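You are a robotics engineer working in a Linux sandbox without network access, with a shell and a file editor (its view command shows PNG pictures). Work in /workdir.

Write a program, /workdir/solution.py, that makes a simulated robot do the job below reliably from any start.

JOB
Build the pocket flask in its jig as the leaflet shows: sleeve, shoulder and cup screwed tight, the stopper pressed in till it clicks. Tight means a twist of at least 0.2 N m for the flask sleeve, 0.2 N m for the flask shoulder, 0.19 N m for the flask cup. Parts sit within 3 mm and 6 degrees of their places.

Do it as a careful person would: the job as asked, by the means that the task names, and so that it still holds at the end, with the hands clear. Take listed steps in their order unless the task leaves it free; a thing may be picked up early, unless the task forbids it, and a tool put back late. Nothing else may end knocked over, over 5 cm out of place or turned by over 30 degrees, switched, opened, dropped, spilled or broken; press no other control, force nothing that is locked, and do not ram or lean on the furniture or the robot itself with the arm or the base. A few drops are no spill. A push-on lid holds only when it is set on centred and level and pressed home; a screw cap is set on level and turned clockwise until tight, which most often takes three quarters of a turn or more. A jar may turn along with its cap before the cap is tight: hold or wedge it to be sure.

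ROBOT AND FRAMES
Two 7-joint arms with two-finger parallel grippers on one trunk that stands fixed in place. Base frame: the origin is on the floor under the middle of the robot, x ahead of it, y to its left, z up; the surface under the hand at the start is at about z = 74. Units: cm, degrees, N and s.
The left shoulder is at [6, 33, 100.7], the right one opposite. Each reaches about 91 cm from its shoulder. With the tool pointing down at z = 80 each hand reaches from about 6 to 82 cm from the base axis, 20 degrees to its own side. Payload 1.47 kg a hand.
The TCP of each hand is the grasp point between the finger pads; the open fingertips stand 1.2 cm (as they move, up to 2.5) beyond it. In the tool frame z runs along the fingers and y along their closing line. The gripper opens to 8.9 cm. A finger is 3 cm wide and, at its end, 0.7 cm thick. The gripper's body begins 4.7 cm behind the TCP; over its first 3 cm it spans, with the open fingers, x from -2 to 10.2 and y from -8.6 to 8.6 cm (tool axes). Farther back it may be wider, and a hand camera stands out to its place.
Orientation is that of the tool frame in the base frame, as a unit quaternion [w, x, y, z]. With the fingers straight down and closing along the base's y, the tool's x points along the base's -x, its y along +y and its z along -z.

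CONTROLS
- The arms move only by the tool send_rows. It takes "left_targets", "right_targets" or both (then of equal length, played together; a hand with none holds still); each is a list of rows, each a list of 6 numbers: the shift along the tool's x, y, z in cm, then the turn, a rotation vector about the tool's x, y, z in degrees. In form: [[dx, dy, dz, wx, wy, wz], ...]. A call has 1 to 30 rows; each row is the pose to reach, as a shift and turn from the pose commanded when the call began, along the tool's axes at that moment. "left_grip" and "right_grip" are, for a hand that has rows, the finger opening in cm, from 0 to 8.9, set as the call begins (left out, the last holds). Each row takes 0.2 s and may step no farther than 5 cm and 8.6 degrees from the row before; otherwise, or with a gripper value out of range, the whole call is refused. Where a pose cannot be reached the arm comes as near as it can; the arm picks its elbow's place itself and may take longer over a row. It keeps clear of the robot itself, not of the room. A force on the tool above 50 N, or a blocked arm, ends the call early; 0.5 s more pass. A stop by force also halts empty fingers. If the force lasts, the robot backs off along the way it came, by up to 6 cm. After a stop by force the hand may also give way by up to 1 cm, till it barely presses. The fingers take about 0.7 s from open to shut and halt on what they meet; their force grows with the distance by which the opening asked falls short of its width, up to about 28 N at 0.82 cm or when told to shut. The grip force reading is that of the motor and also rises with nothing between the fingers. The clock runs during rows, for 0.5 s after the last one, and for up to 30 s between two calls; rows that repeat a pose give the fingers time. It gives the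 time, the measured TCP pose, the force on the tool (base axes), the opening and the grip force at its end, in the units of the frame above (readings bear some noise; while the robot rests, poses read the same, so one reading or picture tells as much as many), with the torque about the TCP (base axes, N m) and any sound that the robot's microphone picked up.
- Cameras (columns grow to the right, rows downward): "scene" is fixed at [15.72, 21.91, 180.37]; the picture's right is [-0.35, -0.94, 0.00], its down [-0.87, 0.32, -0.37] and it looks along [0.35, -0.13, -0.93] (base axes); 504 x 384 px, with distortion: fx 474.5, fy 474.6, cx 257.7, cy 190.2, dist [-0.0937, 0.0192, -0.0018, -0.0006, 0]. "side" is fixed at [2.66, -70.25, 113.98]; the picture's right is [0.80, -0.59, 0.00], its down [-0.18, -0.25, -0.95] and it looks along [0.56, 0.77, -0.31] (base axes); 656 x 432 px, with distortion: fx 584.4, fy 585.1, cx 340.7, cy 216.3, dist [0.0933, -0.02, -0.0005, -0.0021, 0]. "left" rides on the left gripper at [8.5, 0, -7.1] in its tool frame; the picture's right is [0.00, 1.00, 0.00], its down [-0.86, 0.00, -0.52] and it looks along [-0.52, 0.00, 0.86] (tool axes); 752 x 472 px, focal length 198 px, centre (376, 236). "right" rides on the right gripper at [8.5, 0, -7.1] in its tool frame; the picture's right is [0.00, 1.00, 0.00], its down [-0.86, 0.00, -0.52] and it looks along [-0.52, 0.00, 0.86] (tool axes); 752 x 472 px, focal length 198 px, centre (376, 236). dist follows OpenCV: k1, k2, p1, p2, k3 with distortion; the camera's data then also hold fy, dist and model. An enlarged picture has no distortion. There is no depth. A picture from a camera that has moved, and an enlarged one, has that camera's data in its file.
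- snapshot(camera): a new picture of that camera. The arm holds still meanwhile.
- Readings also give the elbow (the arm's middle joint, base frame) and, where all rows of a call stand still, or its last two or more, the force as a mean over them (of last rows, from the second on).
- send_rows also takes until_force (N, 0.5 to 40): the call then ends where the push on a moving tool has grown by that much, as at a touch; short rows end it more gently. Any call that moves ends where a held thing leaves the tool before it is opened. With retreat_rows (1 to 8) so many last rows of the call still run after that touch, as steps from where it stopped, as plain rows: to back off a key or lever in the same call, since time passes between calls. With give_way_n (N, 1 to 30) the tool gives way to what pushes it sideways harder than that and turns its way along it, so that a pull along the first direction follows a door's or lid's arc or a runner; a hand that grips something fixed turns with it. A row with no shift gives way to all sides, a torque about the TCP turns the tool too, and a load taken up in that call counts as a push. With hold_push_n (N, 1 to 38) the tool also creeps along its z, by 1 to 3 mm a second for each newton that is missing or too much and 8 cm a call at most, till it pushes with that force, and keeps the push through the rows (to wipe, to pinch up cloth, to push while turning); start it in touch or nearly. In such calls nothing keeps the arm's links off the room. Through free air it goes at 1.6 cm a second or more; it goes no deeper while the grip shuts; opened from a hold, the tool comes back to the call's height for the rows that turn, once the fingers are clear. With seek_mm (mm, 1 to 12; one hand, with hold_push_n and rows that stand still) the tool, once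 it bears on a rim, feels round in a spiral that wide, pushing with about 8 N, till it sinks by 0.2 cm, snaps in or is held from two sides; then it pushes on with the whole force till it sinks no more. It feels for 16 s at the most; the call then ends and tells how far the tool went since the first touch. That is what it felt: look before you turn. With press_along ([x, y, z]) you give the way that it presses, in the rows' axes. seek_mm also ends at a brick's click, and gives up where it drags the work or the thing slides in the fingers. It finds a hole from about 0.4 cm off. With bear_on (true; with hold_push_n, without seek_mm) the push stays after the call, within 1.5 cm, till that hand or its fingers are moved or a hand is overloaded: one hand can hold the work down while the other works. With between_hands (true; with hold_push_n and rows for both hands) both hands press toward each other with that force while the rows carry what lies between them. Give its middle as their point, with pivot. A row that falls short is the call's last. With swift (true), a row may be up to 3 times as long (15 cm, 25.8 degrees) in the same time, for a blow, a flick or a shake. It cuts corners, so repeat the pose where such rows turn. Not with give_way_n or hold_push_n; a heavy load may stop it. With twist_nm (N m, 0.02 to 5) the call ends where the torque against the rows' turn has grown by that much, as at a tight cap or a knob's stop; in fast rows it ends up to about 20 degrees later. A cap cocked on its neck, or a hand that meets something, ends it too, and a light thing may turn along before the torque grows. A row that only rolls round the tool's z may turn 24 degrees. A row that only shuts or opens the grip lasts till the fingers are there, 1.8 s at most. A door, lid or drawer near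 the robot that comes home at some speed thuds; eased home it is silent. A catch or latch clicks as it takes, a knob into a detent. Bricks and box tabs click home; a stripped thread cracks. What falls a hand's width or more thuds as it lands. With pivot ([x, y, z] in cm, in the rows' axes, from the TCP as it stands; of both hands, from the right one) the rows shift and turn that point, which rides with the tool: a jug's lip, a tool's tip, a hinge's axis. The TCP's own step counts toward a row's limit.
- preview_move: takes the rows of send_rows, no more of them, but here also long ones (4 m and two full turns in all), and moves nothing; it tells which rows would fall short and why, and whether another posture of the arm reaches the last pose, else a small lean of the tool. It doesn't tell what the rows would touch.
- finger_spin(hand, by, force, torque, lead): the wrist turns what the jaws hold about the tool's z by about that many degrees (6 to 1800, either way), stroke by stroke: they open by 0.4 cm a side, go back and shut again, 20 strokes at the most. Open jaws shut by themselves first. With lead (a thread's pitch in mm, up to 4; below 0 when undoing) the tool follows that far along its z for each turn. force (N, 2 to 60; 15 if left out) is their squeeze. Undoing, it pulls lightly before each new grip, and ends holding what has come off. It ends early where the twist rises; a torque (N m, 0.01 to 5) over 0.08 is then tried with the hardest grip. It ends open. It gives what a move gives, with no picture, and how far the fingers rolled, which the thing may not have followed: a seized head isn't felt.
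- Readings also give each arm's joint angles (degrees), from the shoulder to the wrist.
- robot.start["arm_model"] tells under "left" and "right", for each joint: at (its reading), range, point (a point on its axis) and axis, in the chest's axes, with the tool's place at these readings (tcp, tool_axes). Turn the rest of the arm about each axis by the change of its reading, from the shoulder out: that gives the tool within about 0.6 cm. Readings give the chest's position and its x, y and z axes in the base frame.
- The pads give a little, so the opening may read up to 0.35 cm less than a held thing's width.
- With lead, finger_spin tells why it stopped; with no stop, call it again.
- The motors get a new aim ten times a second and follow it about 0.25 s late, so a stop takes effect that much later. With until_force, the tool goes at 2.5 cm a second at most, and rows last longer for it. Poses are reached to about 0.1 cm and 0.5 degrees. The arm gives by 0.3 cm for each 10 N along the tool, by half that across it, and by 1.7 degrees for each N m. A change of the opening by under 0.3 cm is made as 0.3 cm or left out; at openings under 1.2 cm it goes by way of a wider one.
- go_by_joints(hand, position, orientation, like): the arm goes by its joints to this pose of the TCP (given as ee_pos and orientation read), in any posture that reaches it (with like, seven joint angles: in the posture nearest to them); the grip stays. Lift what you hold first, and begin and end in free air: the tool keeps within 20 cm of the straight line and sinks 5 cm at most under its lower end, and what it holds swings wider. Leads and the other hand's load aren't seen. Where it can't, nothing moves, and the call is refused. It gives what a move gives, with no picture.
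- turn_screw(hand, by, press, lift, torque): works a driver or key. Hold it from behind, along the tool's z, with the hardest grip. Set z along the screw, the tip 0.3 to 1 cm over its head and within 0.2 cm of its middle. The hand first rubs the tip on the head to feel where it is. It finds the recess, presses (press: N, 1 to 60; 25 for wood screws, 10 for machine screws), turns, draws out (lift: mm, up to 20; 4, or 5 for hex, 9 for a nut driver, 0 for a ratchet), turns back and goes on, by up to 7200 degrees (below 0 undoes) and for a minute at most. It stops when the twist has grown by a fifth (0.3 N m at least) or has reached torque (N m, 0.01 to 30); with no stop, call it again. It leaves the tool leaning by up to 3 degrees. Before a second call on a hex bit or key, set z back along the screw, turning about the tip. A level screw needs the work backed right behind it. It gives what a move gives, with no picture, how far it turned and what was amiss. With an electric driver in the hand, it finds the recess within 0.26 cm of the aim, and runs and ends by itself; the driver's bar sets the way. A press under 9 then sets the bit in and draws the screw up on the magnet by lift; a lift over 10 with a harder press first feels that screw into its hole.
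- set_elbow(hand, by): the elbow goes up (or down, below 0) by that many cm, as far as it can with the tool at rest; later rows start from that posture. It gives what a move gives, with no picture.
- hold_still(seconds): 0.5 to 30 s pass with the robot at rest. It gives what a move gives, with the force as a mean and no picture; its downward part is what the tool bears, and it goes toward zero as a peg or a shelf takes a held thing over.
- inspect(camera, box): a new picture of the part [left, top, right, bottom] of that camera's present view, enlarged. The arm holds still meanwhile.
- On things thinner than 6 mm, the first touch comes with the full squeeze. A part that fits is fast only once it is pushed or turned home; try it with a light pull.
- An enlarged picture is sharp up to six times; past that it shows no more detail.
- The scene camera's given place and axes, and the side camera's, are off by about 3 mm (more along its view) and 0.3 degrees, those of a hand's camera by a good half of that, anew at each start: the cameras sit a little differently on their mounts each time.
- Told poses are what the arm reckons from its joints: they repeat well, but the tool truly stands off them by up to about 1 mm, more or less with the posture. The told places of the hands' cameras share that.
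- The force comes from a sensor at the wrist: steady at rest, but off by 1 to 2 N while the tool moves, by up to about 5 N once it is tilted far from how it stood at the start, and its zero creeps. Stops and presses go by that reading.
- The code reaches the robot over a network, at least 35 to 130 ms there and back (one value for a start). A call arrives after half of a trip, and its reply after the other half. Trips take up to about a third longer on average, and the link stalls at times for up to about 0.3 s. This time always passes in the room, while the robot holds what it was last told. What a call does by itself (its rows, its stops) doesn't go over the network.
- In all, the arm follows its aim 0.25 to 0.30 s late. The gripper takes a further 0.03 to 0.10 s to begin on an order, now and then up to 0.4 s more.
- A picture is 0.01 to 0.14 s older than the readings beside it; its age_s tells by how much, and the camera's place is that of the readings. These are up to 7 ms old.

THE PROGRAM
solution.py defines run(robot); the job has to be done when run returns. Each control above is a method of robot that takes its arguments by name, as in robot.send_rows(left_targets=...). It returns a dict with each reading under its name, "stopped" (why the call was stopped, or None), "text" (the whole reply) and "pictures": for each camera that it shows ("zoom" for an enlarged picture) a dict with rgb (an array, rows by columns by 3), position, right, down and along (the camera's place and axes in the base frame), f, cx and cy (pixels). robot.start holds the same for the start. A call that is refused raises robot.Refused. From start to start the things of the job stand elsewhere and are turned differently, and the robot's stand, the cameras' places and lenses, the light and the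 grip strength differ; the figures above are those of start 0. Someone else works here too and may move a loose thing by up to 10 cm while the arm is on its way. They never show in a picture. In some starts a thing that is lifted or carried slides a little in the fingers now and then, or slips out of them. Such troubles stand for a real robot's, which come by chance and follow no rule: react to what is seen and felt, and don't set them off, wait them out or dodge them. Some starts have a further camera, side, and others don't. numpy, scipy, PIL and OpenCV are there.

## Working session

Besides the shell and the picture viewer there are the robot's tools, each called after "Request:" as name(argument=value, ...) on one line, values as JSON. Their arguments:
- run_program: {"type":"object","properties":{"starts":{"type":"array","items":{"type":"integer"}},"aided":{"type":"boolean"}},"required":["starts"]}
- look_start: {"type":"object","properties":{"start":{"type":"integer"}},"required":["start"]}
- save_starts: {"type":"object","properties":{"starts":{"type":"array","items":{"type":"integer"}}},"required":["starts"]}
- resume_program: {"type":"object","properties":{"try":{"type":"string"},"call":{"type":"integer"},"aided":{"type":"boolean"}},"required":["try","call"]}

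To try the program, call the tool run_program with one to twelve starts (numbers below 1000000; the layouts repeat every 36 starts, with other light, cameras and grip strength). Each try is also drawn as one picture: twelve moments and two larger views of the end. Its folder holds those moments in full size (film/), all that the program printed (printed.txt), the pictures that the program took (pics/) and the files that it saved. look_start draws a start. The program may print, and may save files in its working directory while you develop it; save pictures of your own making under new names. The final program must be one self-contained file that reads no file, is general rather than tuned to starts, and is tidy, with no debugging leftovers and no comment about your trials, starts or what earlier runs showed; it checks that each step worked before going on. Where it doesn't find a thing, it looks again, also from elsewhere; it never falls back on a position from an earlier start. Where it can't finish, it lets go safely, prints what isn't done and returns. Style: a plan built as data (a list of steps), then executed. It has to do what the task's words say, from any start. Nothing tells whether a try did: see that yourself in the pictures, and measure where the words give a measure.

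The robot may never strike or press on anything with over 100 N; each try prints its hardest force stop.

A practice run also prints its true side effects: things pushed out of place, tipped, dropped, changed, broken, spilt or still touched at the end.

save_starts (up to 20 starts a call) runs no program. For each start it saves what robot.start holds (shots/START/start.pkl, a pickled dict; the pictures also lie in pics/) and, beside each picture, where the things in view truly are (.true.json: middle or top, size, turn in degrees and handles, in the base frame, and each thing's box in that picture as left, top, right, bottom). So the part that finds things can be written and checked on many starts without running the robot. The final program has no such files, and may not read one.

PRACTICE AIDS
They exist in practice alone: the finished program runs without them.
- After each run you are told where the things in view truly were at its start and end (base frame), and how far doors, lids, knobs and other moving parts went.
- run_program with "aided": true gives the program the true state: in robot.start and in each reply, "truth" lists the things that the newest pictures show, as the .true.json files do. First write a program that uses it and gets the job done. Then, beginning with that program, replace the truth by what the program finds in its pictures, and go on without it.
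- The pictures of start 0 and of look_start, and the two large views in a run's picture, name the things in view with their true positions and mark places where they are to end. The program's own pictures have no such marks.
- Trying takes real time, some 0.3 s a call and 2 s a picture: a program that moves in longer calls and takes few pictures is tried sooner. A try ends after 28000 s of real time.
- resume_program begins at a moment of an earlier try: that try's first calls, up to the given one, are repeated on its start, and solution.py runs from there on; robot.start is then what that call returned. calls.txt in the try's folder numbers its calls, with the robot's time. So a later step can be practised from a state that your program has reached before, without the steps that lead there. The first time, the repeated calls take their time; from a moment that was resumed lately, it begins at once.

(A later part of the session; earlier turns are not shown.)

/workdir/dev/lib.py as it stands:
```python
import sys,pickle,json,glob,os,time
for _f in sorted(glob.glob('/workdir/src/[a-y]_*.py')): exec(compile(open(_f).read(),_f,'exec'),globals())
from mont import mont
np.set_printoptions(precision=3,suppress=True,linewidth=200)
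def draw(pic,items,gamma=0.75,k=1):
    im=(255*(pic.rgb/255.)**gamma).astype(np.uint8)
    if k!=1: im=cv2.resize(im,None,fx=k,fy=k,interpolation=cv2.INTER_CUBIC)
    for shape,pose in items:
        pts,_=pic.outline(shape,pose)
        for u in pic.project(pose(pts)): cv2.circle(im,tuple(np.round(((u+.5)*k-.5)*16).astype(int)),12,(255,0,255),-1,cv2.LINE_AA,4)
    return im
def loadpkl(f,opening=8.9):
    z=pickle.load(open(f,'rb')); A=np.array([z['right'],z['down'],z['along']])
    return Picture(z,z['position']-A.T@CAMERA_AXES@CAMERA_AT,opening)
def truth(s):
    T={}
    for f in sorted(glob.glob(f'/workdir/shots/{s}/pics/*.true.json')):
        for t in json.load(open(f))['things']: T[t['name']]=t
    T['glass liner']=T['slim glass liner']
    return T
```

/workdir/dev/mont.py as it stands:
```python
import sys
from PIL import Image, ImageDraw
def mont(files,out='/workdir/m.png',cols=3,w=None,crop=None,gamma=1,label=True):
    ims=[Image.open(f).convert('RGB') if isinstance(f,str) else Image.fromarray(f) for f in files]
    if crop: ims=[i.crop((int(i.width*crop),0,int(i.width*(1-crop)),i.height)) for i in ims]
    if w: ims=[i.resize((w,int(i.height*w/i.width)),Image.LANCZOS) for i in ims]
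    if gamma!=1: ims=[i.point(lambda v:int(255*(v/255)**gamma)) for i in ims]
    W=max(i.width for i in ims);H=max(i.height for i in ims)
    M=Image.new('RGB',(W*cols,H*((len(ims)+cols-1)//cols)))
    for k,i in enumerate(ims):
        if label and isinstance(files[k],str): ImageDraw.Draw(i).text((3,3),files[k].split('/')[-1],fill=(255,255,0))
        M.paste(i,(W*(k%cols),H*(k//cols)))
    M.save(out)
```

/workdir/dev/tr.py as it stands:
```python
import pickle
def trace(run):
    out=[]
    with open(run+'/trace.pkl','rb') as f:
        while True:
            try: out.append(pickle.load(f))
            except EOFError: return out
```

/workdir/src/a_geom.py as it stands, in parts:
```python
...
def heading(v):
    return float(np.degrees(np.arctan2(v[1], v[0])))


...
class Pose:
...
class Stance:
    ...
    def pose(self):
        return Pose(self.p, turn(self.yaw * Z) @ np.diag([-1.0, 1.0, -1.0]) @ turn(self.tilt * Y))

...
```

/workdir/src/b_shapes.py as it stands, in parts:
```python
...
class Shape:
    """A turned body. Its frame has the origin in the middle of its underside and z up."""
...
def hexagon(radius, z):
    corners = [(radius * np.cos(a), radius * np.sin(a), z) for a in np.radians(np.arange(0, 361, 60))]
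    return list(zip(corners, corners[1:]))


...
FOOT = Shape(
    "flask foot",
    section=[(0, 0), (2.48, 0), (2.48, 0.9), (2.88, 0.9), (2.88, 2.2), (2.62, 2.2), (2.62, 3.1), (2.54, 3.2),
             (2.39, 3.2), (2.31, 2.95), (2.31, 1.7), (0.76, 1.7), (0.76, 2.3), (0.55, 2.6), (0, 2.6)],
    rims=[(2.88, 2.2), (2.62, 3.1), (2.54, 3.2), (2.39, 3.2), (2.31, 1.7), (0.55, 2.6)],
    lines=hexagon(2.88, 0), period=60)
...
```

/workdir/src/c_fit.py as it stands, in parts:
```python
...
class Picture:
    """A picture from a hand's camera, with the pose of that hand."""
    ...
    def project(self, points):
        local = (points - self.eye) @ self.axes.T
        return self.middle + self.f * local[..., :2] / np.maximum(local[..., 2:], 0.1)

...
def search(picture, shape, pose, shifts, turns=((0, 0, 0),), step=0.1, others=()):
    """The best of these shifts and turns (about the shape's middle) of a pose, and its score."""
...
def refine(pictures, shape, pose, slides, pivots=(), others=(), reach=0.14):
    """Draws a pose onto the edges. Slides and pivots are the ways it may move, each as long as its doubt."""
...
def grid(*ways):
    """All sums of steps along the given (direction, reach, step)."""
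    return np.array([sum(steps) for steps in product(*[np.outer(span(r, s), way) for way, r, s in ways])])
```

View /workdir/m.png

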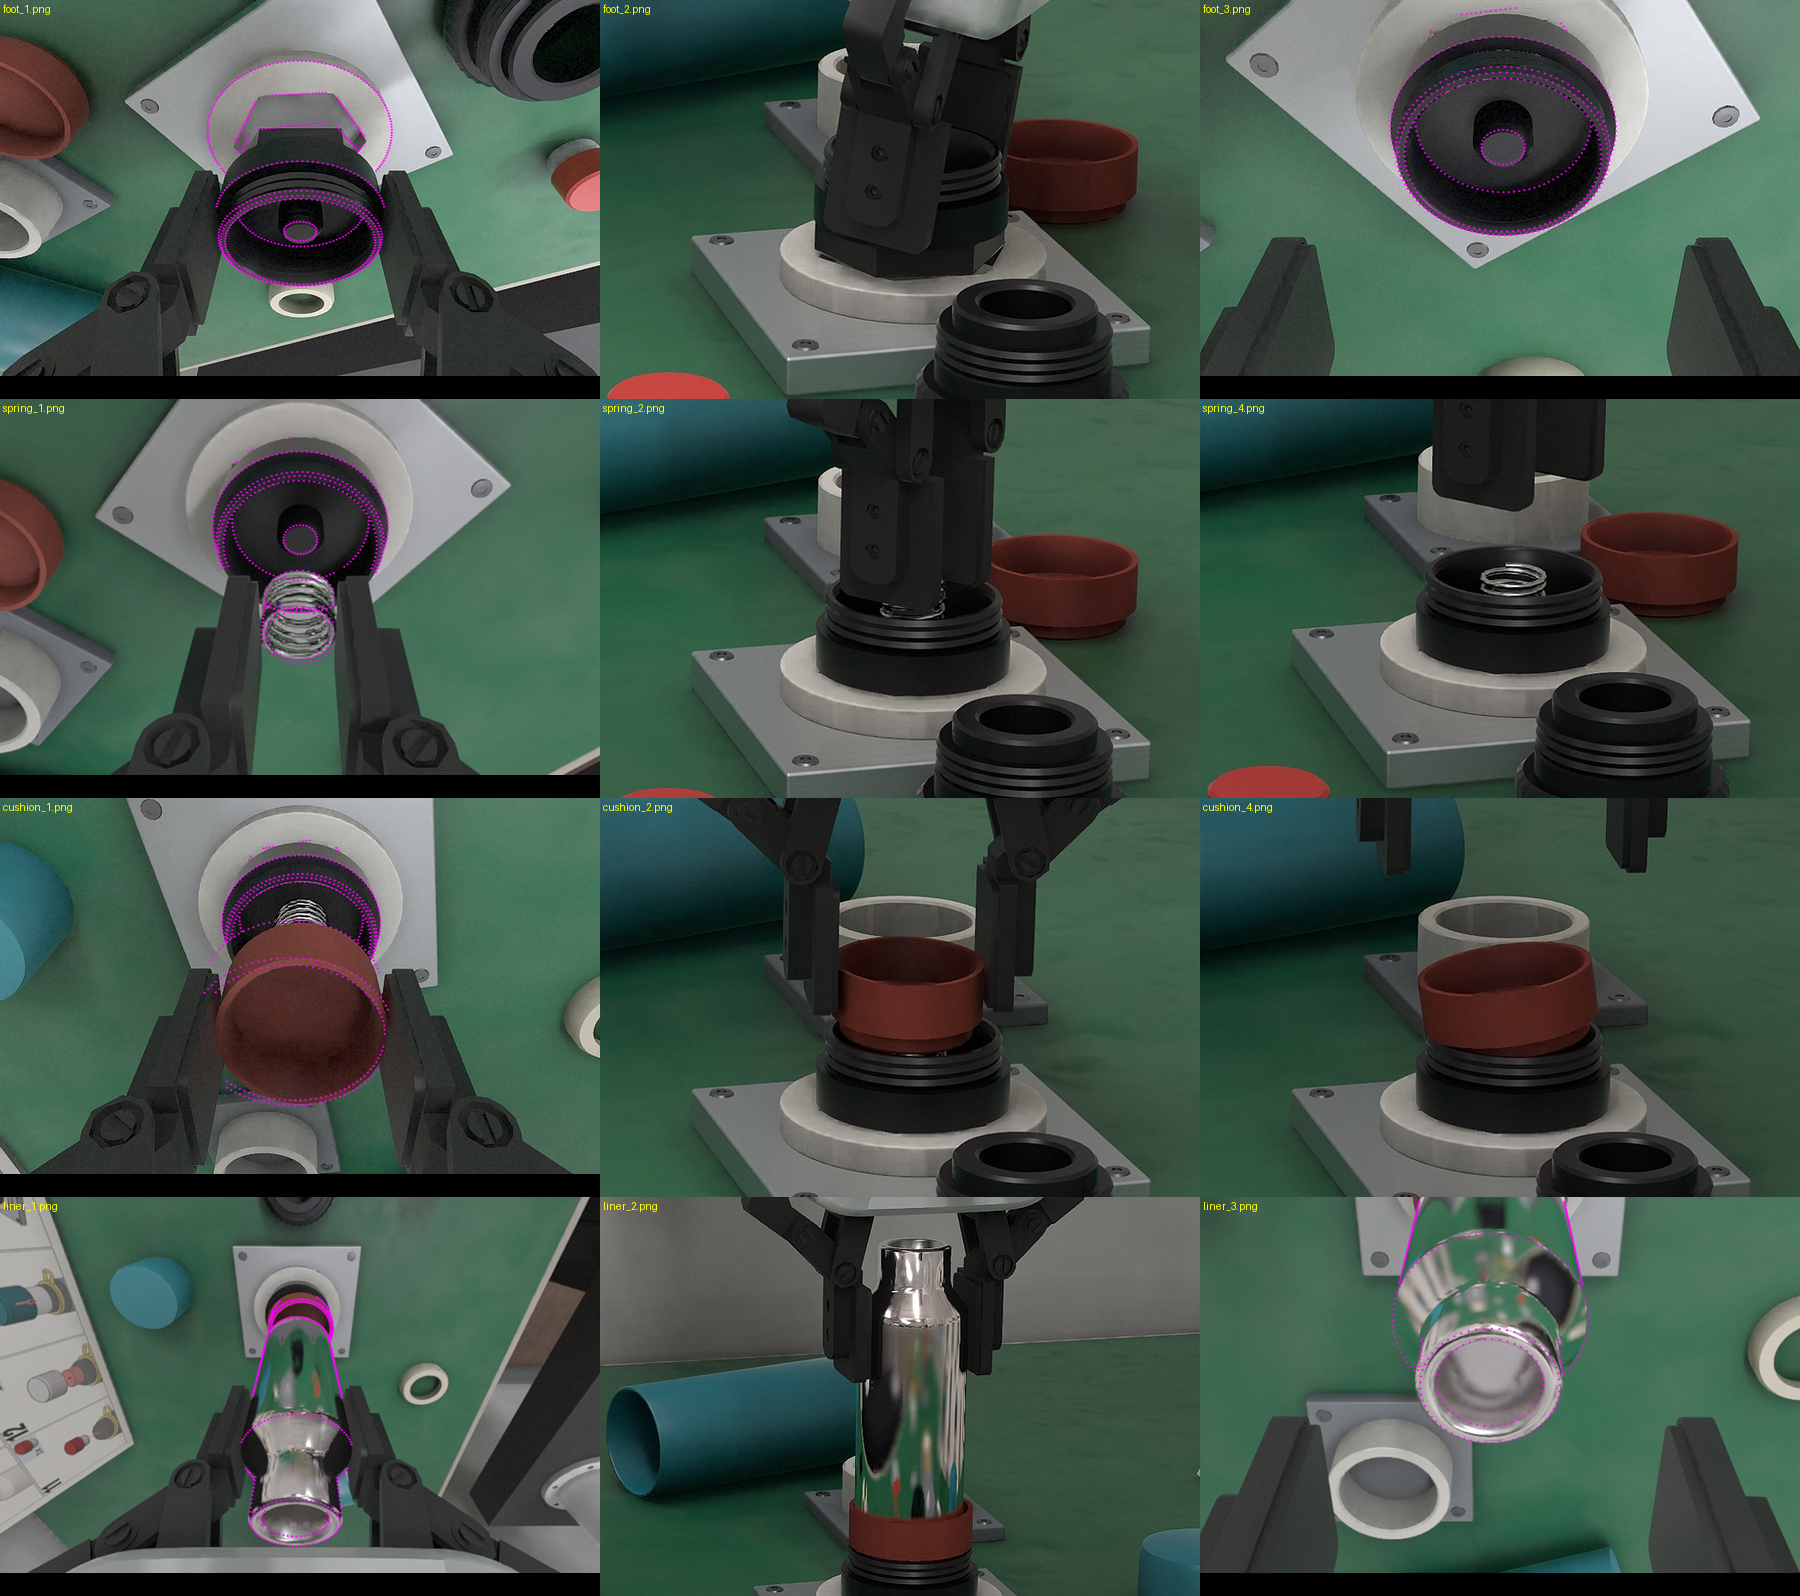

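```bash
cd /workdir/dev; python3 - <<'E'
from mont import mont
d='/workdir/runs/012_start13/'
mont([d+n+'.png' for n in 'relay100 sleeve_1 sleeve_2 sleeve_3 seal_1 seal_4 shoulder_1 shoulder_2 shoulder_4 stopper_1 stopper_4 beaker_1'.split()],cols=3,w=600)
E
grep -v travel /workdir/runs/012_start3/log.txt | sed 's/np.float64//g' | cut -c1-220 | head -48
```

```text
cal right [51.307 -0.864 74.049] 0.9928825622775801 0.12139616085446309
cal right [51.529 -0.96  74.063] 0.9750889679715302 0.24051889538528692
mount [51.418 -0.912  0.103 -0.063  0.056]
cal left [51.56  -1.067 74.021] 1.0 0.2688423247729303
cal left [51.349 -0.857 74.005] 0.9608540925266904 0.15677082827350206
mount [51.454 -0.962 -0.021  0.148  0.013]
choose flask foot 1.1 left [50. 50.  0.] [51.454 -0.962 75.2  ] [0. 0. 1.]
foot seen [-0.106 -0.013  0.028] 0.8041237113402062 4.360274740477067
 down False [ 0.066  0.043 -0.009] [ 0.08  0.12 -0.06]
 grip 5.81 22.6 [-0.11  0.16  0.07]
 held [ 0.085 -0.027  0.   ] 0.460352422907489 free [-0.153 -0.038  0.132] 0.5314533622559653 axis [1.499 0.092 0.02 ] yaw 123.61843414811577
 base [ 0.02  -0.042  0.   ] 0.9047619047619048 free [ 0.015 -0.054  0.041] 0.9657534246575342
 put True underside [ 0.034 -0.07   2.157] force [ 0.3 -0.2  0.3] [0.0, 0.01, 0.02] None stopped in row 4 (left hand): the force on the tool changed by as much as was asked; the commanded pose now lies on the row's line,
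 released [0.12 0.06 0.02]
 after [ 0.005 -0.082  1.203] 0.6960167714884696 truth {'name': 'flask foot', 'centre': [51.5, -1.0, 76.8], 'size': [5.8, 5.8, 3.2], 'yaw': 90.0, 'tilt': 0, 'foot_top_z': [75.2, 78.4]} call 26 t 58.8
choose foot spring 0.9 right [130. 130.   0.] [51.454 -0.962 76.9  ] [0. 0. 1.]
spring seen [ 0.084  0.105 -0.003] 0.6846846846846847 0.0
 down False [ 0.006  0.035 -0.007] [-0.01 -0.12 -0.1 ]
 grip 2.04 23.9 [-0.12  0.    0.26]
 held [ 0.034  0.003 -0.   ] 0.4742268041237113 free [ 0.102 -0.019 -0.052] 0.5714285714285714 axis [-2.141  0.984  0.044] yaw 47.000021826049604
 base [0.006 0.085 1.203] 0.4175 free [0.039 0.049 1.129] 0.5610972568578554
 put False underside [-0.024  0.059  3.547] force [-0.02 -0.04  0.02] [0.01, -0.01, 0.02] None None
 released [-0.05  0.02  0.02]
 after [0.019 0.087 2.876] 0.7477477477477478 truth {'name': 'foot spring', 'centre': [51.5, -1.0, 77.6], 'size': [2.1, 2.0, 1.6], 'yaw': 51.0, 'tilt': 0, 'foot_top_z': [76.8, 78.4]} call 42 t 88.1
choose liner cushion 1.47 left [130. 130.   0.] [51.454 -0.962 78.5  ] [0. 0. 1.]
cushion seen [-0.066 -0.036 -0.125] 0.9175627240143369 0.0
 down False [ 0.016 -0.004 -0.031] [ 0.1   0.04 -0.24]
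 grip 4.49 4.7 [-0.35 -0.12  1.37]
 held [ 0.09  -0.288  0.   ] 0.39267015706806285 free [-0.289 -0.13   0.328] 0.4742857142857143 axis [1.565 0.208 0.016] yaw 90.99902180277974
 base [ 0.082 -0.02   1.203] 0.4980237154150198 free [ 0.064 -0.013  1.118] 0.47035573122529645
 put True underside [ 0.118 -0.153  4.335] force [-0.5  0.2  0. ] [-0.04, -0.09, 0.01] None stopped in row 6 (left hand): the force on the tool changed by as much as was asked; the commanded pose now lies on the row's li
 released [-0.31  0.3  -0.28]
 after [-0.092 -0.117  4.121] 0.4946236559139785 truth {'name': 'liner cushion', 'centre': [51.4, -1.2, 79.3], 'size': [5.2, 5.2, 2.2], 'yaw': 92.0, 'tilt': 10, 'foot_top_z': [77.6, 81.0]} call 59 t 118.9
choose glass liner 0.6 left [50. 50.  0.] [51.454 -0.962 79.   ] [0. 0. 1.]
liner seen [-0.034 -0.023 -0.152] 0.6320224719101124 0.0
 down False [0.024 0.023 0.058] [-0.19  0.22 -0.21]
 grip 4.49 22.5 [-0.09  0.23 -0.06]
 held [-0.    -0.023  0.   ] 0.4129692832764505 free [-0.03  -0.025  0.109] 0.49829351535836175 axis [-0.381  0.114  0.001] yaw -76.40898292658427
 base [-0.397 -0.511  4.335] 0.38071065989847713 free [-0.447 -0.579  4.716] 0.38578680203045684
 put True underside [-0.382 -0.466  5.158] force [ 0.2  0.7 -1. ] [0.03, -0.11, 0.01] None stopped in row 12 (left hand): the force on the tool changed by as much as was asked; the commanded pose now lies on the row's li
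 released [ 0.02  0.32 -0.55]
 after [ 0.021 -0.086  4.738] 0.5333333333333333 truth {'name': 'slim glass liner', 'centre': [51.5, -1.1, 85.1], 'size': [4.6, 4.6, 12.5], 'yaw': -75.0, 'tilt': 0, 'foot_top_z': [78.9, 91.4]} call 74 t 145.0
choose spacer ring 0.68 left [30. 30.  0.] [51.454 -0.962 88.9  ] [0. 0. 1.]
ring seen [ 0.009  0.043 -0.115] 0.6724137931034483 0.0
 down False [0.081 0.007 0.049] [-0.08  0.14 -0.25]
 grip 5.24 22.0 [-0.1   0.09 -0.07]
 held [-0.01  -0.031 -0.   ] 0.6370370370370371 free [ 0.031 -0.027 -0.032] 0.662962962962963 axis [-0.574 -0.26   0.003] yaw -17.140648076706633
 base [ 0.065 -0.07   4.738] 0.625 free [ 0.06  -0.073  4.757] 0.6278026905829597
```

View /workdir/m.png

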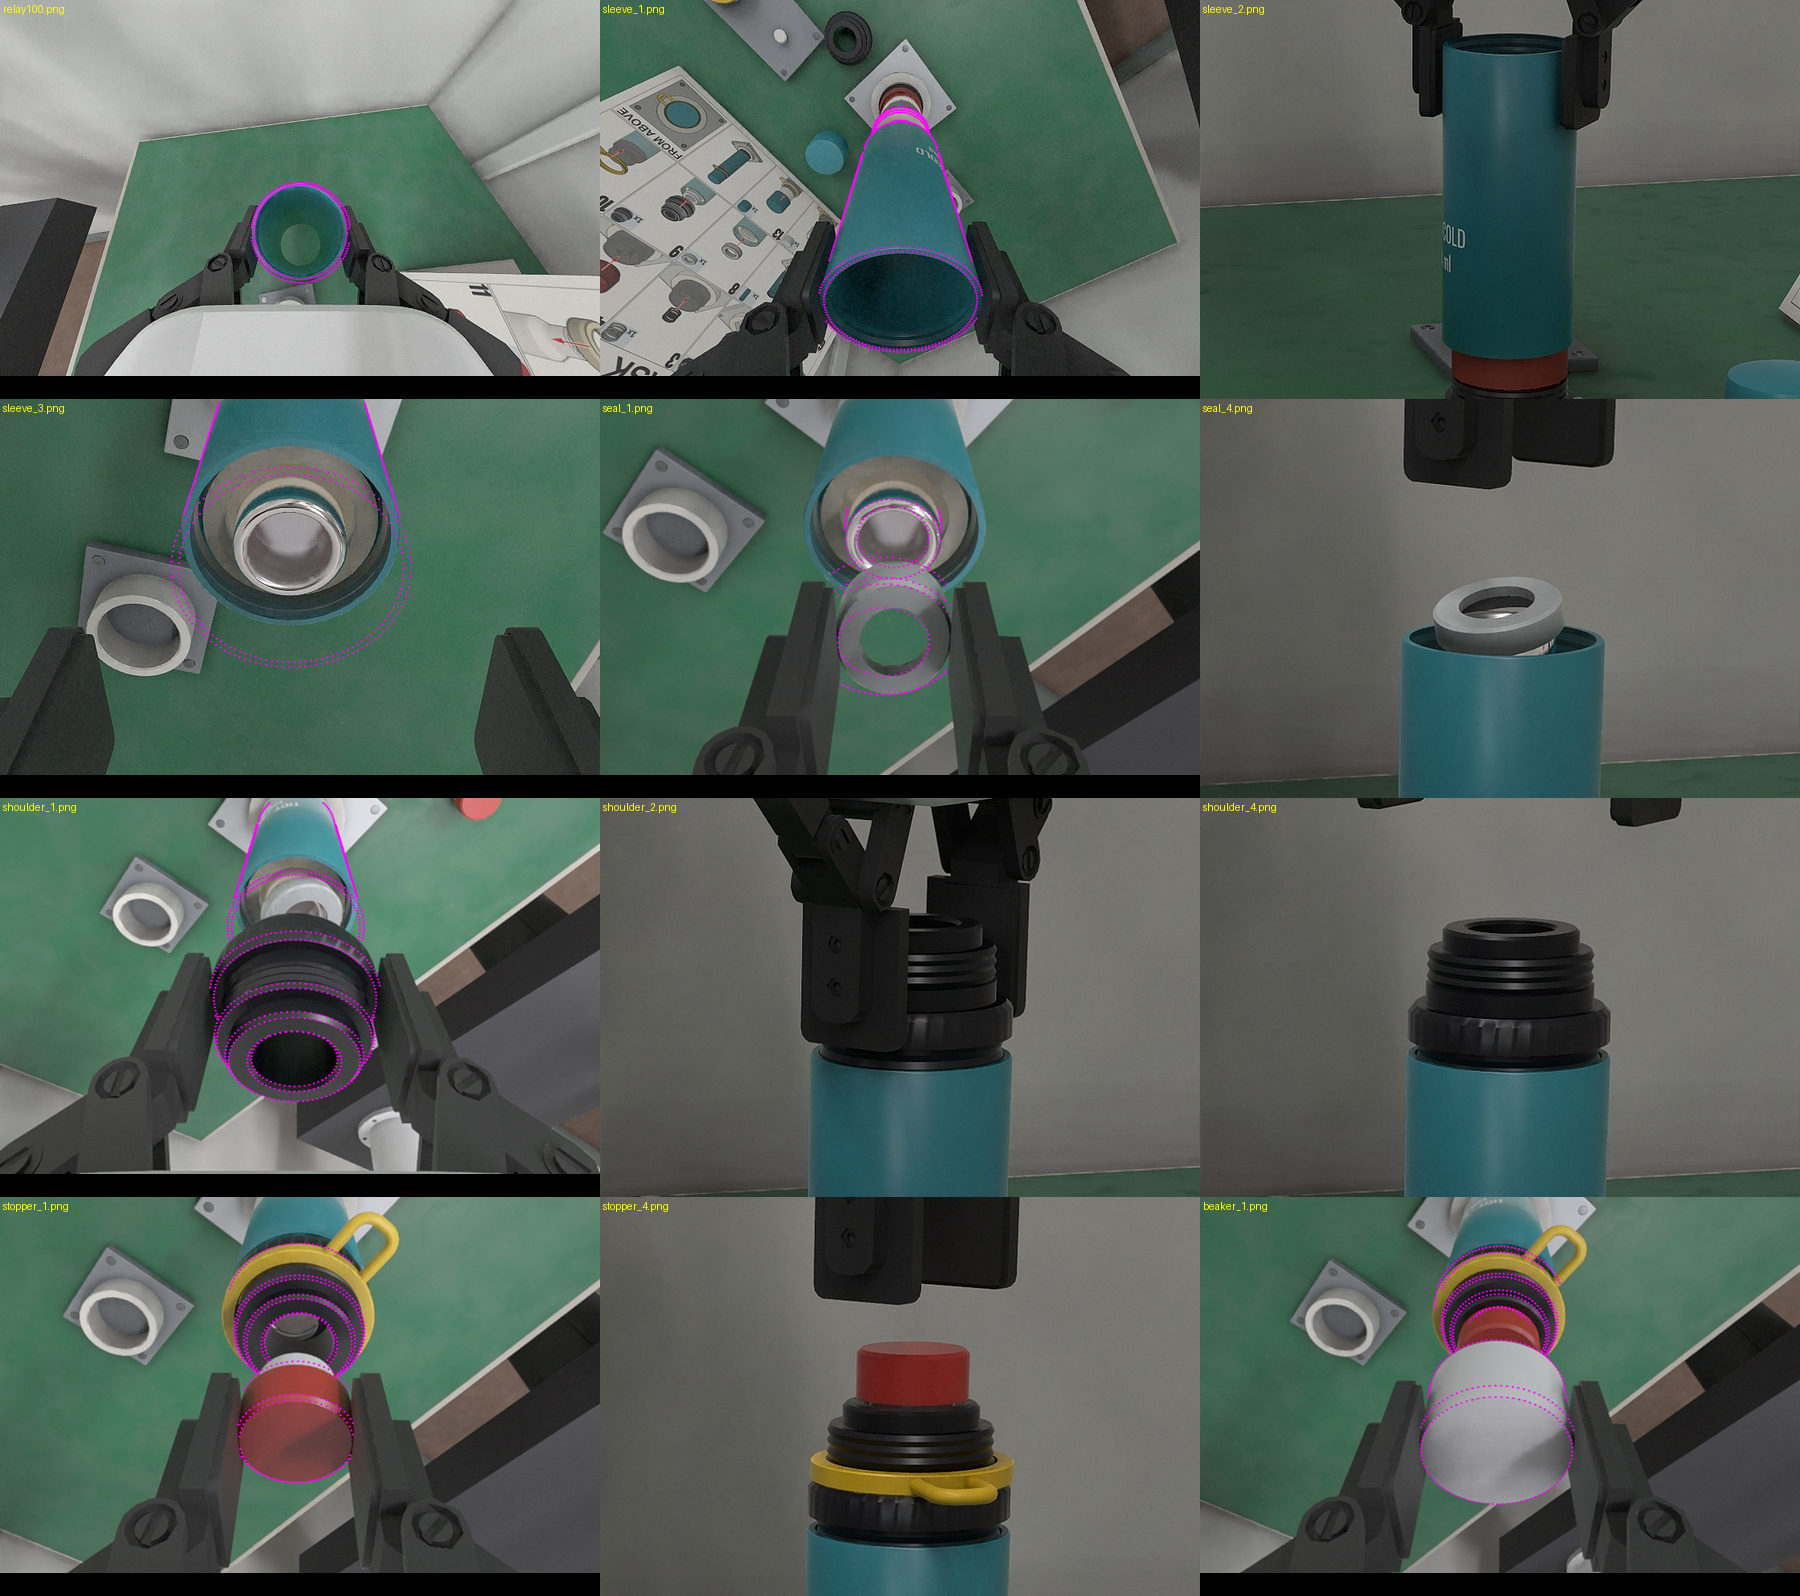

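```bash
cd /workdir/dev; cat > notes.py <<'E'
import sys
from tr import trace
for r in sys.argv[1:]:
  for n,name,k,d in trace('/workdir/runs/'+r):
    t=[l for l in d.get('text','').split('\n') if l and not l.startswith(('left','right','chest','time_s','truth','Picture','picture')) and 'as was asked' not in l]
    ex=[a for a in d if not a.startswith(('left','right','chest')) and a not in('stopped','text','time_s','truth','pictures','arm_model')]
    if (t or ex) and name not in('inspect','snapshot','start'): print(r,n,name,d.get('time_s'),t,ex)
E
python3 notes.py 012_start13 012_start3 | cut -c1-300; grep -v travel /workdir/runs/012_start3/log.txt | sed 's/np.float64//g' | cut -c1-220 | sed -n 49,72p; grep travel /workdir/runs/012_start3/log.txt | cut -c1-200 | head -40; grep -c go_by /workdir/runs/012_start*/calls.txt
```

```text
012_start13 21 send_rows 53.5 [] ['stopped in row 4 (left hand)']
012_start13 53 send_rows 110.5 [] ['stopped in row 6 (left hand)']
012_start13 70 send_rows 144.4 [] ['stopped in row 12 (right hand)']
012_start13 86 send_rows 176.8 [] ['stopped in row 19 (left hand)']
012_start13 102 send_rows 205.1 [] ['stopped in row 8 (left hand)']
012_start13 117 send_rows 242.5 [] ['stopped in row 14 (left hand)']
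012_start13 120 finger_spin 292.4 ['fingers rolled: 526.0', 'strokes: 5', 'stopped: the twist at the wrist rose to the torque asked for'] ['fingers rolled', 'strokes']
012_start13 134 send_rows 321.2 [] ['stopped in row 12 (right hand)']
012_start13 149 send_rows 345.7 [] ['stopped in row 16 (right hand)']
012_start13 152 finger_spin 372.3 ['fingers rolled: 116.0', 'strokes: 3', 'stopped: the twist at the wrist rose to the torque asked for'] ['fingers rolled', 'strokes']
012_start13 165 send_rows 398.1 [] ['stopped in row 17 (right hand)']
012_start13 180 send_rows 421.5 [] ['stopped in row 11 (right hand)']
012_start13 196 send_rows 453.1 [] ['stopped in row 13 (right hand)']
012_start13 212 send_rows 483.9 [] ['stopped in row 9 (left hand)']
012_start13 215 finger_spin 488.9 ['fingers rolled: 0.0', 'strokes: 0', 'stopped: the grip shut on nothing'] ['fingers rolled', 'strokes']
012_start13 216 finger_spin 505.4 ['fingers rolled: 40.0', 'strokes: 1', 'stopped: the grip shut on nothing'] ['fingers rolled', 'strokes']
012_start13 217 finger_spin 507.6 ['fingers rolled: 0.0', 'strokes: 0', 'stopped: the jaws are shut, and hold nothing'] ['fingers rolled', 'strokes']
012_start3 21 send_rows 54.9 [] ['stopped in row 4 (left hand)']
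012_start3 54 send_rows 115.3 [] ['stopped in row 6 (left hand)']
012_start3 69 send_rows 140.7 [] ['stopped in row 12 (left hand)']
012_start3 84 send_rows 165.7 [] ['stopped in row 18 (left hand)']
012_start3 99 send_rows 194.2 [] ['stopped in row 8 (left hand)']
012_start3 112 send_rows 222.3 [] ['stopped in row 9 (left hand)']
012_start3 115 finger_spin 227.0 ['fingers rolled: 0.0', 'strokes: 0', 'stopped: the jaws are shut, and hold nothing'] ['fingers rolled', 'strokes']
012_start3 116 finger_spin 229.2 ['fingers rolled: 0.0', 'strokes: 0', 'stopped: the jaws are shut, and hold nothing'] ['fingers rolled', 'strokes']
012_start3 117 finger_spin 231.3 ['fingers rolled: 0.0', 'strokes: 0', 'stopped: the jaws are shut, and hold nothing'] ['fingers rolled', 'strokes']
012_start3 153 send_rows 314.3 ['heard: thud, thud'] ['heard']
012_start3 157 finger_spin 323.1 ['fingers rolled: 0.0', 'strokes: 0', 'stopped: the jaws are shut, and hold nothing'] ['fingers rolled', 'strokes']
012_start3 158 finger_spin 325.3 ['fingers rolled: 0.0', 'strokes: 0', 'stopped: the jaws are shut, and hold nothing'] ['fingers rolled', 'strokes']
012_start3 159 finger_spin 327.4 ['fingers rolled: 0.0', 'strokes: 0', 'stopped: the jaws are shut, and hold nothing'] ['fingers rolled', 'strokes']
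012_start3 231 finger_spin 488.0 ['fingers rolled: 0.0', 'strokes: 0', 'stopped: the jaws are shut, and hold nothing'] ['fingers rolled', 'strokes']
012_start3 232 finger_spin 490.1 ['fingers rolled: 0.0', 'strokes: 0', 'stopped: the jaws are shut, and hold nothing'] ['fingers rolled', 'strokes']
012_start3 233 finger_spin 492.3 ['fingers rolled: 0.0', 'strokes: 0', 'stopped: the jaws are shut, and hold nothing'] ['fingers rolled', 'strokes']
 put True underside [ 0.074 -0.096 14.614] force [-0.1  0.   0.3] [0.01, -0.03, 0.02] None stopped in row 18 (left hand): the force on the tool changed by as much as was asked; the commanded pose now lies on the row's li
 released [ 0.   -0.01 -0.19]
 after [-0.097 -0.117 14.782] 0.7078651685393258 truth {'name': 'spacer ring', 'centre': [51.5, -1.1, 89.3], 'size': [5.2, 5.2, 1.2], 'yaw': -17.0, 'tilt': 0, 'foot_top_z': [88.7, 89.9]} call 89 t 169.5
choose flask sleeve 2.51 left [173. 260.  55.] [55.454 25.038 74.   ] [0. 0. 1.]
sleeve seen [-0.178  0.009 -0.051] 0.5987124463519313 -0.015342050082524317
 down False [-0.041  0.005 -0.007] [-0.24  0.   -0.24]
 grip 5.88 23.6 [-0.23  0.   -0.18]
 relay True [-0.004 -0.044 -0.058] [-0.1  0.   0.1] [34.3, 28.8, -4.2, 107.2, -50.1, 76.6, 137.1] [21.71, 22.79, 123.8]
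choose flask sleeve 0.57 left [50. 50.  0.] [51.454 -0.962 77.4  ] [0. 0. 1.]
sleeve seen [-0.063 -0.128 -0.127] 0.6937901498929336 0.0
 down False [-0.031 -0.03   0.033] [-0.32  0.   -0.36]
 grip 5.88 24.3 [-0.33 -0.09  0.05]
 held [-0.078 -0.024 -0.   ] 0.4742729306487696 free [-0.041 -0.001 -0.078] 0.48775055679287305 axis [ 0.13  -0.171  0.001] yaw 0.10364495832210151
 base [ 0.434  0.32  14.782] 0.25 free [ 0.403  0.383 14.882] 0.0
 put True underside [ 0.515  0.237 15.783] force [-0.1 -0.3 -0.2] [0.02, -0.05, 0.02] None stopped in row 9 (left hand): the force on the tool changed by as much as was asked; the commanded pose now lies on the row's lin
 released [-0.24 -0.12 -0.47]
 spin dz -0.010000000000005116 dt 2.8000000000000114 the jaws are shut, and hold nothing 0.0 50.15853385813331 | : [3.62, -36.99, 130.11]
chest position: [0.0, 0.01, 100.69]
chest axes: [[1.0, 0.0, 0.0], [0.0, 1.0, 0.0], [0.0, 0.0, 1.0]]
fingers rolled: 0.0
strokes: 0
stopped: the jaws are shut, and hold nothing ['stopped', 'text', 'time_s', 'chest position', 'chest axes', 'fingers rolled', 'strokes', 'truth', 'pictures']
 spin dz 0.0 dt 2.1999999999999886 the jaws are shut, and hold nothing 0.0 50.15853385813331 | : [3.62, -36.99, 130.11]
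chest position: [0.0, 0.01, 100.69]
   travel left 14 rows 1 calls h 103 [17.6, -15.9, -14.2, 122.5, -3.9, 72.7, -85.0] [3.38, 35.2, 130.3]
   travel right 37 rows 2 calls h 99 [80.3, 35.7, -53.3, 104.2, 33.7, 57.5, 68.0] [13.49, -14.3, 122.59]
   travel right 25 rows 1 calls h 85 [53.1, 24.6, -20.1, 106.2, 10.6, 50.8, -97.2] [17.5, -20.71, 125.29]
   travel right 15 rows 1 calls h 103 [40.8, -19.8, -36.7, 122.2, -12.1, 74.2, -81.0] [3.52, -39.31, 129.7]
   travel left 16 rows 1 calls h 103 [35.1, 25.7, 1.8, 102.6, -0.8, 51.8, -89.2] [20.21, 22.8, 124.83]
   travel left 25 rows 1 calls h 85 [61.9, 28.8, -29.1, 102.2, 16.9, 53.4, 78.8] [16.81, 18.2, 124.2]
   travel left 26 rows 1 calls h 85 [43.0, -1.5, -16.8, 146.8, -0.8, 34.7, -102.9] [10.11, 31.22, 130.09]
   travel left 8 rows 1 calls h 81 [50.1, 30.1, -15.0, 103.8, 10.0, 47.5, -85.1] [19.27, 19.19, 123.5]
   travel left 16 rows 1 calls h 103 [35.6, -18.2, -29.9, 122.6, -9.1, 73.4, -80.5] [3.58, 37.9, 130.0]
   travel right 26 rows 1 calls h 103 [17.2, 4.1, -22.2, 143.8, 2.9, 32.3, 42.6] [13.21, -32.8, 129.59]
   travel right 12 rows 1 calls h 84 [40.7, 24.6, -6.1, 106.4, 3.3, 49.1, 83.0] [19.2, -22.43, 125.21]
   travel right 25 rows 1 calls h 103 [28.7, -16.8, -26.7, 121.9, -7.7, 73.5, -85.0] [3.62, -36.99, 130.11]
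   travel left 13 rows 2 calls h 103 [13.4, -10.7, -22.5, 158.1, -8.2, 32.0, -51.8] [5.78, 35.09, 130.4]
   travel left 15 rows 1 calls h 86 [36.9, 26.7, -0.2, 103.2, 0.2, 49.8, -13.4] [20.31, 22.31, 124.5]
   travel left 13 rows 1 calls h 91 [6.3, 15.7, 0.9, 106.5, -0.4, 58.0, -122.6] [18.9, 31.51, 127.51]
   travel left 11 rows 1 calls h 92 [28.8, 21.0, 9.3, 97.7, -3.8, 61.6, -90.9] [19.01, 24.9, 126.18]
   travel left 10 rows 1 calls h 97 [17.0, 42.2, 7.1, 85.3, -6.1, 53.0, -123.8] [28.29, 25.49, 118.9]
   travel left 11 rows 1 calls h 96 [24.3, 19.6, 14.7, 93.6, -5.4, 67.5, -109.6] [18.8, 25.79, 126.6]
   travel left 24 rows 1 calls h 96 [13.3, 31.3, -8.1, 95.7, 3.4, 88.5, -3.3] [25.31, 29.22, 123.0]
   travel left 20 rows 1 calls h 91 [34.4, 23.5, -3.9, 106.5, -49.3, 80.5, 132.8] [19.8, 24.0, 125.51]
   travel left 30 rows 2 calls h 92 [40.7, 10.1, -33.3, 114.6, 6.9, 57.1, -125.8] [15.12, 29.0, 128.79]
   travel left 14 rows 1 calls h 106 [54.7, 19.8, -23.1, 78.5, 7.8, 83.3, -98.0] [16.0, 22.39, 126.59]
   travel left 12 rows 1 calls h 108 [40.6, -18.7, -34.1, 122.1, -10.6, 73.9, -79.0] [3.88, 38.7, 129.8]
   travel right 26 rows 1 calls h 103 [9.8, -4.4, 16.2, 155.1, 2.5, 29.1, 73.6] [8.51, -31.11, 130.29]
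   travel right 16 rows 1 calls h 108 [18.9, 17.3, 20.4, 77.6, -5.9, 86.1, 88.6] [18.1, -26.91, 127.2]
   travel right 17 rows 1 calls h 108 [9.0, -13.3, 1.3, 155.7, 0.7, 45.7, -0.4] [4.4, -33.1, 130.42]
   travel right 18 rows 1 calls h 108 [23.0, 26.8, 16.3, 61.8, -3.5, 99.5, 27.5] [21.69, -24.69, 124.6]
   travel right 22 rows 1 calls h 108 [11.2, 22.0, -2.0, 115.8, 1.5, 42.2, 98.2] [21.61, -30.1, 125.91]
   travel right 16 rows 1 calls h 107 [28.8, 16.1, 8.0, 79.1, -2.4, 84.7, 126.8] [17.11, -26.02, 127.39]
   travel right 30 rows 2 calls h 108 [14.1, 4.6, -3.7, 140.5, 0.6, 35.0, -60.0] [13.39, -31.5, 129.49]
   travel right 16 rows 1 calls h 109 [26.7, 16.9, 11.0, 75.5, -3.4, 87.9, -32.6] [17.6, -26.01, 127.19]
   travel right 30 rows 2 calls h 108 [20.9, 3.3, 13.0, 142.3, -1.2, 34.5, 124.8] [11.88, -29.49, 129.69]
   travel right 14 rows 1 calls h 109 [25.7, 17.0, 12.1, 76.4, -3.7, 87.0, 127.8] [17.59, -26.2, 127.21]
   travel right 14 rows 1 calls h 108 [15.4, 11.6, 7.7, 128.3, -2.3, 40.4, 74.7] [16.4, -29.39, 128.39]
   travel right 13 rows 1 calls h 109 [24.0, 16.7, 14.2, 76.6, -4.1, 87.1, 87.8] [17.59, -26.42, 127.31]
/workdir/runs/012_start13/calls.txt:1
/workdir/runs/012_start3/calls.txt:1
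```

```bash
cd /workdir/dev; cat >> lib.py <<'E'
def loadkeep(f):
    rgb,d,items=pickle.load(open(f,'rb'))
    p=Picture.__new__(Picture); p.__dict__.update(d); p.rgb=rgb; p.tool=Pose(*d['tool']); p._slopes={}
    N={v.name:v for v in globals().values() if isinstance(v,Shape)}
    return p,[(N[n],Pose(a,b)) for n,a,b in items]
E
cat > t9.py <<'E'
from lib import *
ims=[]
for r in('012_start13','012_start3'):
  for f in (glob.glob(f'/workdir/runs/{r}/foot_0*.pkl')[0],f'/workdir/runs/{r}/foot_1.pkl'):
    p,it=loadkeep(f); pose=it[0][1]
    HEX=Shape('hex',FOOT.section,[],lines=hexagon(2.86,0))
    sc=[(search(p,HEX,pose,grid((Z,.15,.05)),[a*Z],step=.05),a) for a in range(-30,30)]
    (b,s),a=max(sc,key=lambda t:t[0][1])
    f2=refine([p],HEX,b,[.05*X,.05*Y,.1*Z],[3*Z],reach=.08)
    print(heading(pose.R[:,0]),a,s,f2.pose.p-pose.p,heading(f2.pose.R[:,0]),f2.match,np.round([t[0][1] for t in sc[::3]],2))
    im=draw(p,[(FOOT,pose),(HEX,f2.pose)],gamma=.5,k=2); u=p.project(pose([0,0,1.2]))*2; u=np.maximum(u.astype(int)-[300,260],0)
    ims.append(im[u[1]:u[1]+520,u[0]:u[0]+600])
mont(ims,cols=2)
E
python3 t9.py
```

```text
133.14729006453064 -3 0.7448984234732247 [0.007 0.002 0.158] 130.28452585262775 0.9655172413793104 [0.24 0.23 0.25 0.2  0.29 0.28 0.32 0.37 0.51 0.74 0.6  0.45 0.29 0.27 0.25 0.22 0.28 0.26 0.25 0.23]
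124.51694523317069 -9 0.6969182027305295 [-0.109  0.068 -0.02 ] 117.3254976755885 0.9459459459459459 [0.15 0.15 0.14 0.24 0.3  0.34 0.55 0.7  0.61 0.54 0.29 0.28 0.24 0.16 0.11 0.13 0.14 0.16 0.16 0.16]
105.36027474047707 -30 0.0 [-0.006 -0.003 -0.009] 104.86536756433442 0.8461538461538461 [0. 0. 0. 0. 0. 0. 0. 0. 0. 0. 0. 0. 0. 0. 0. 0. 0. 0. 0. 0.]
123.61843414811577 -7 0.571976866452339 [-0.008 -0.033  0.296] 116.60232276551427 1.0 [0.09 0.11 0.1  0.17 0.3  0.32 0.38 0.54 0.55 0.53 0.38 0.28 0.26 0.23 0.24 0.28 0.22 0.14 0.15 0.07]
```

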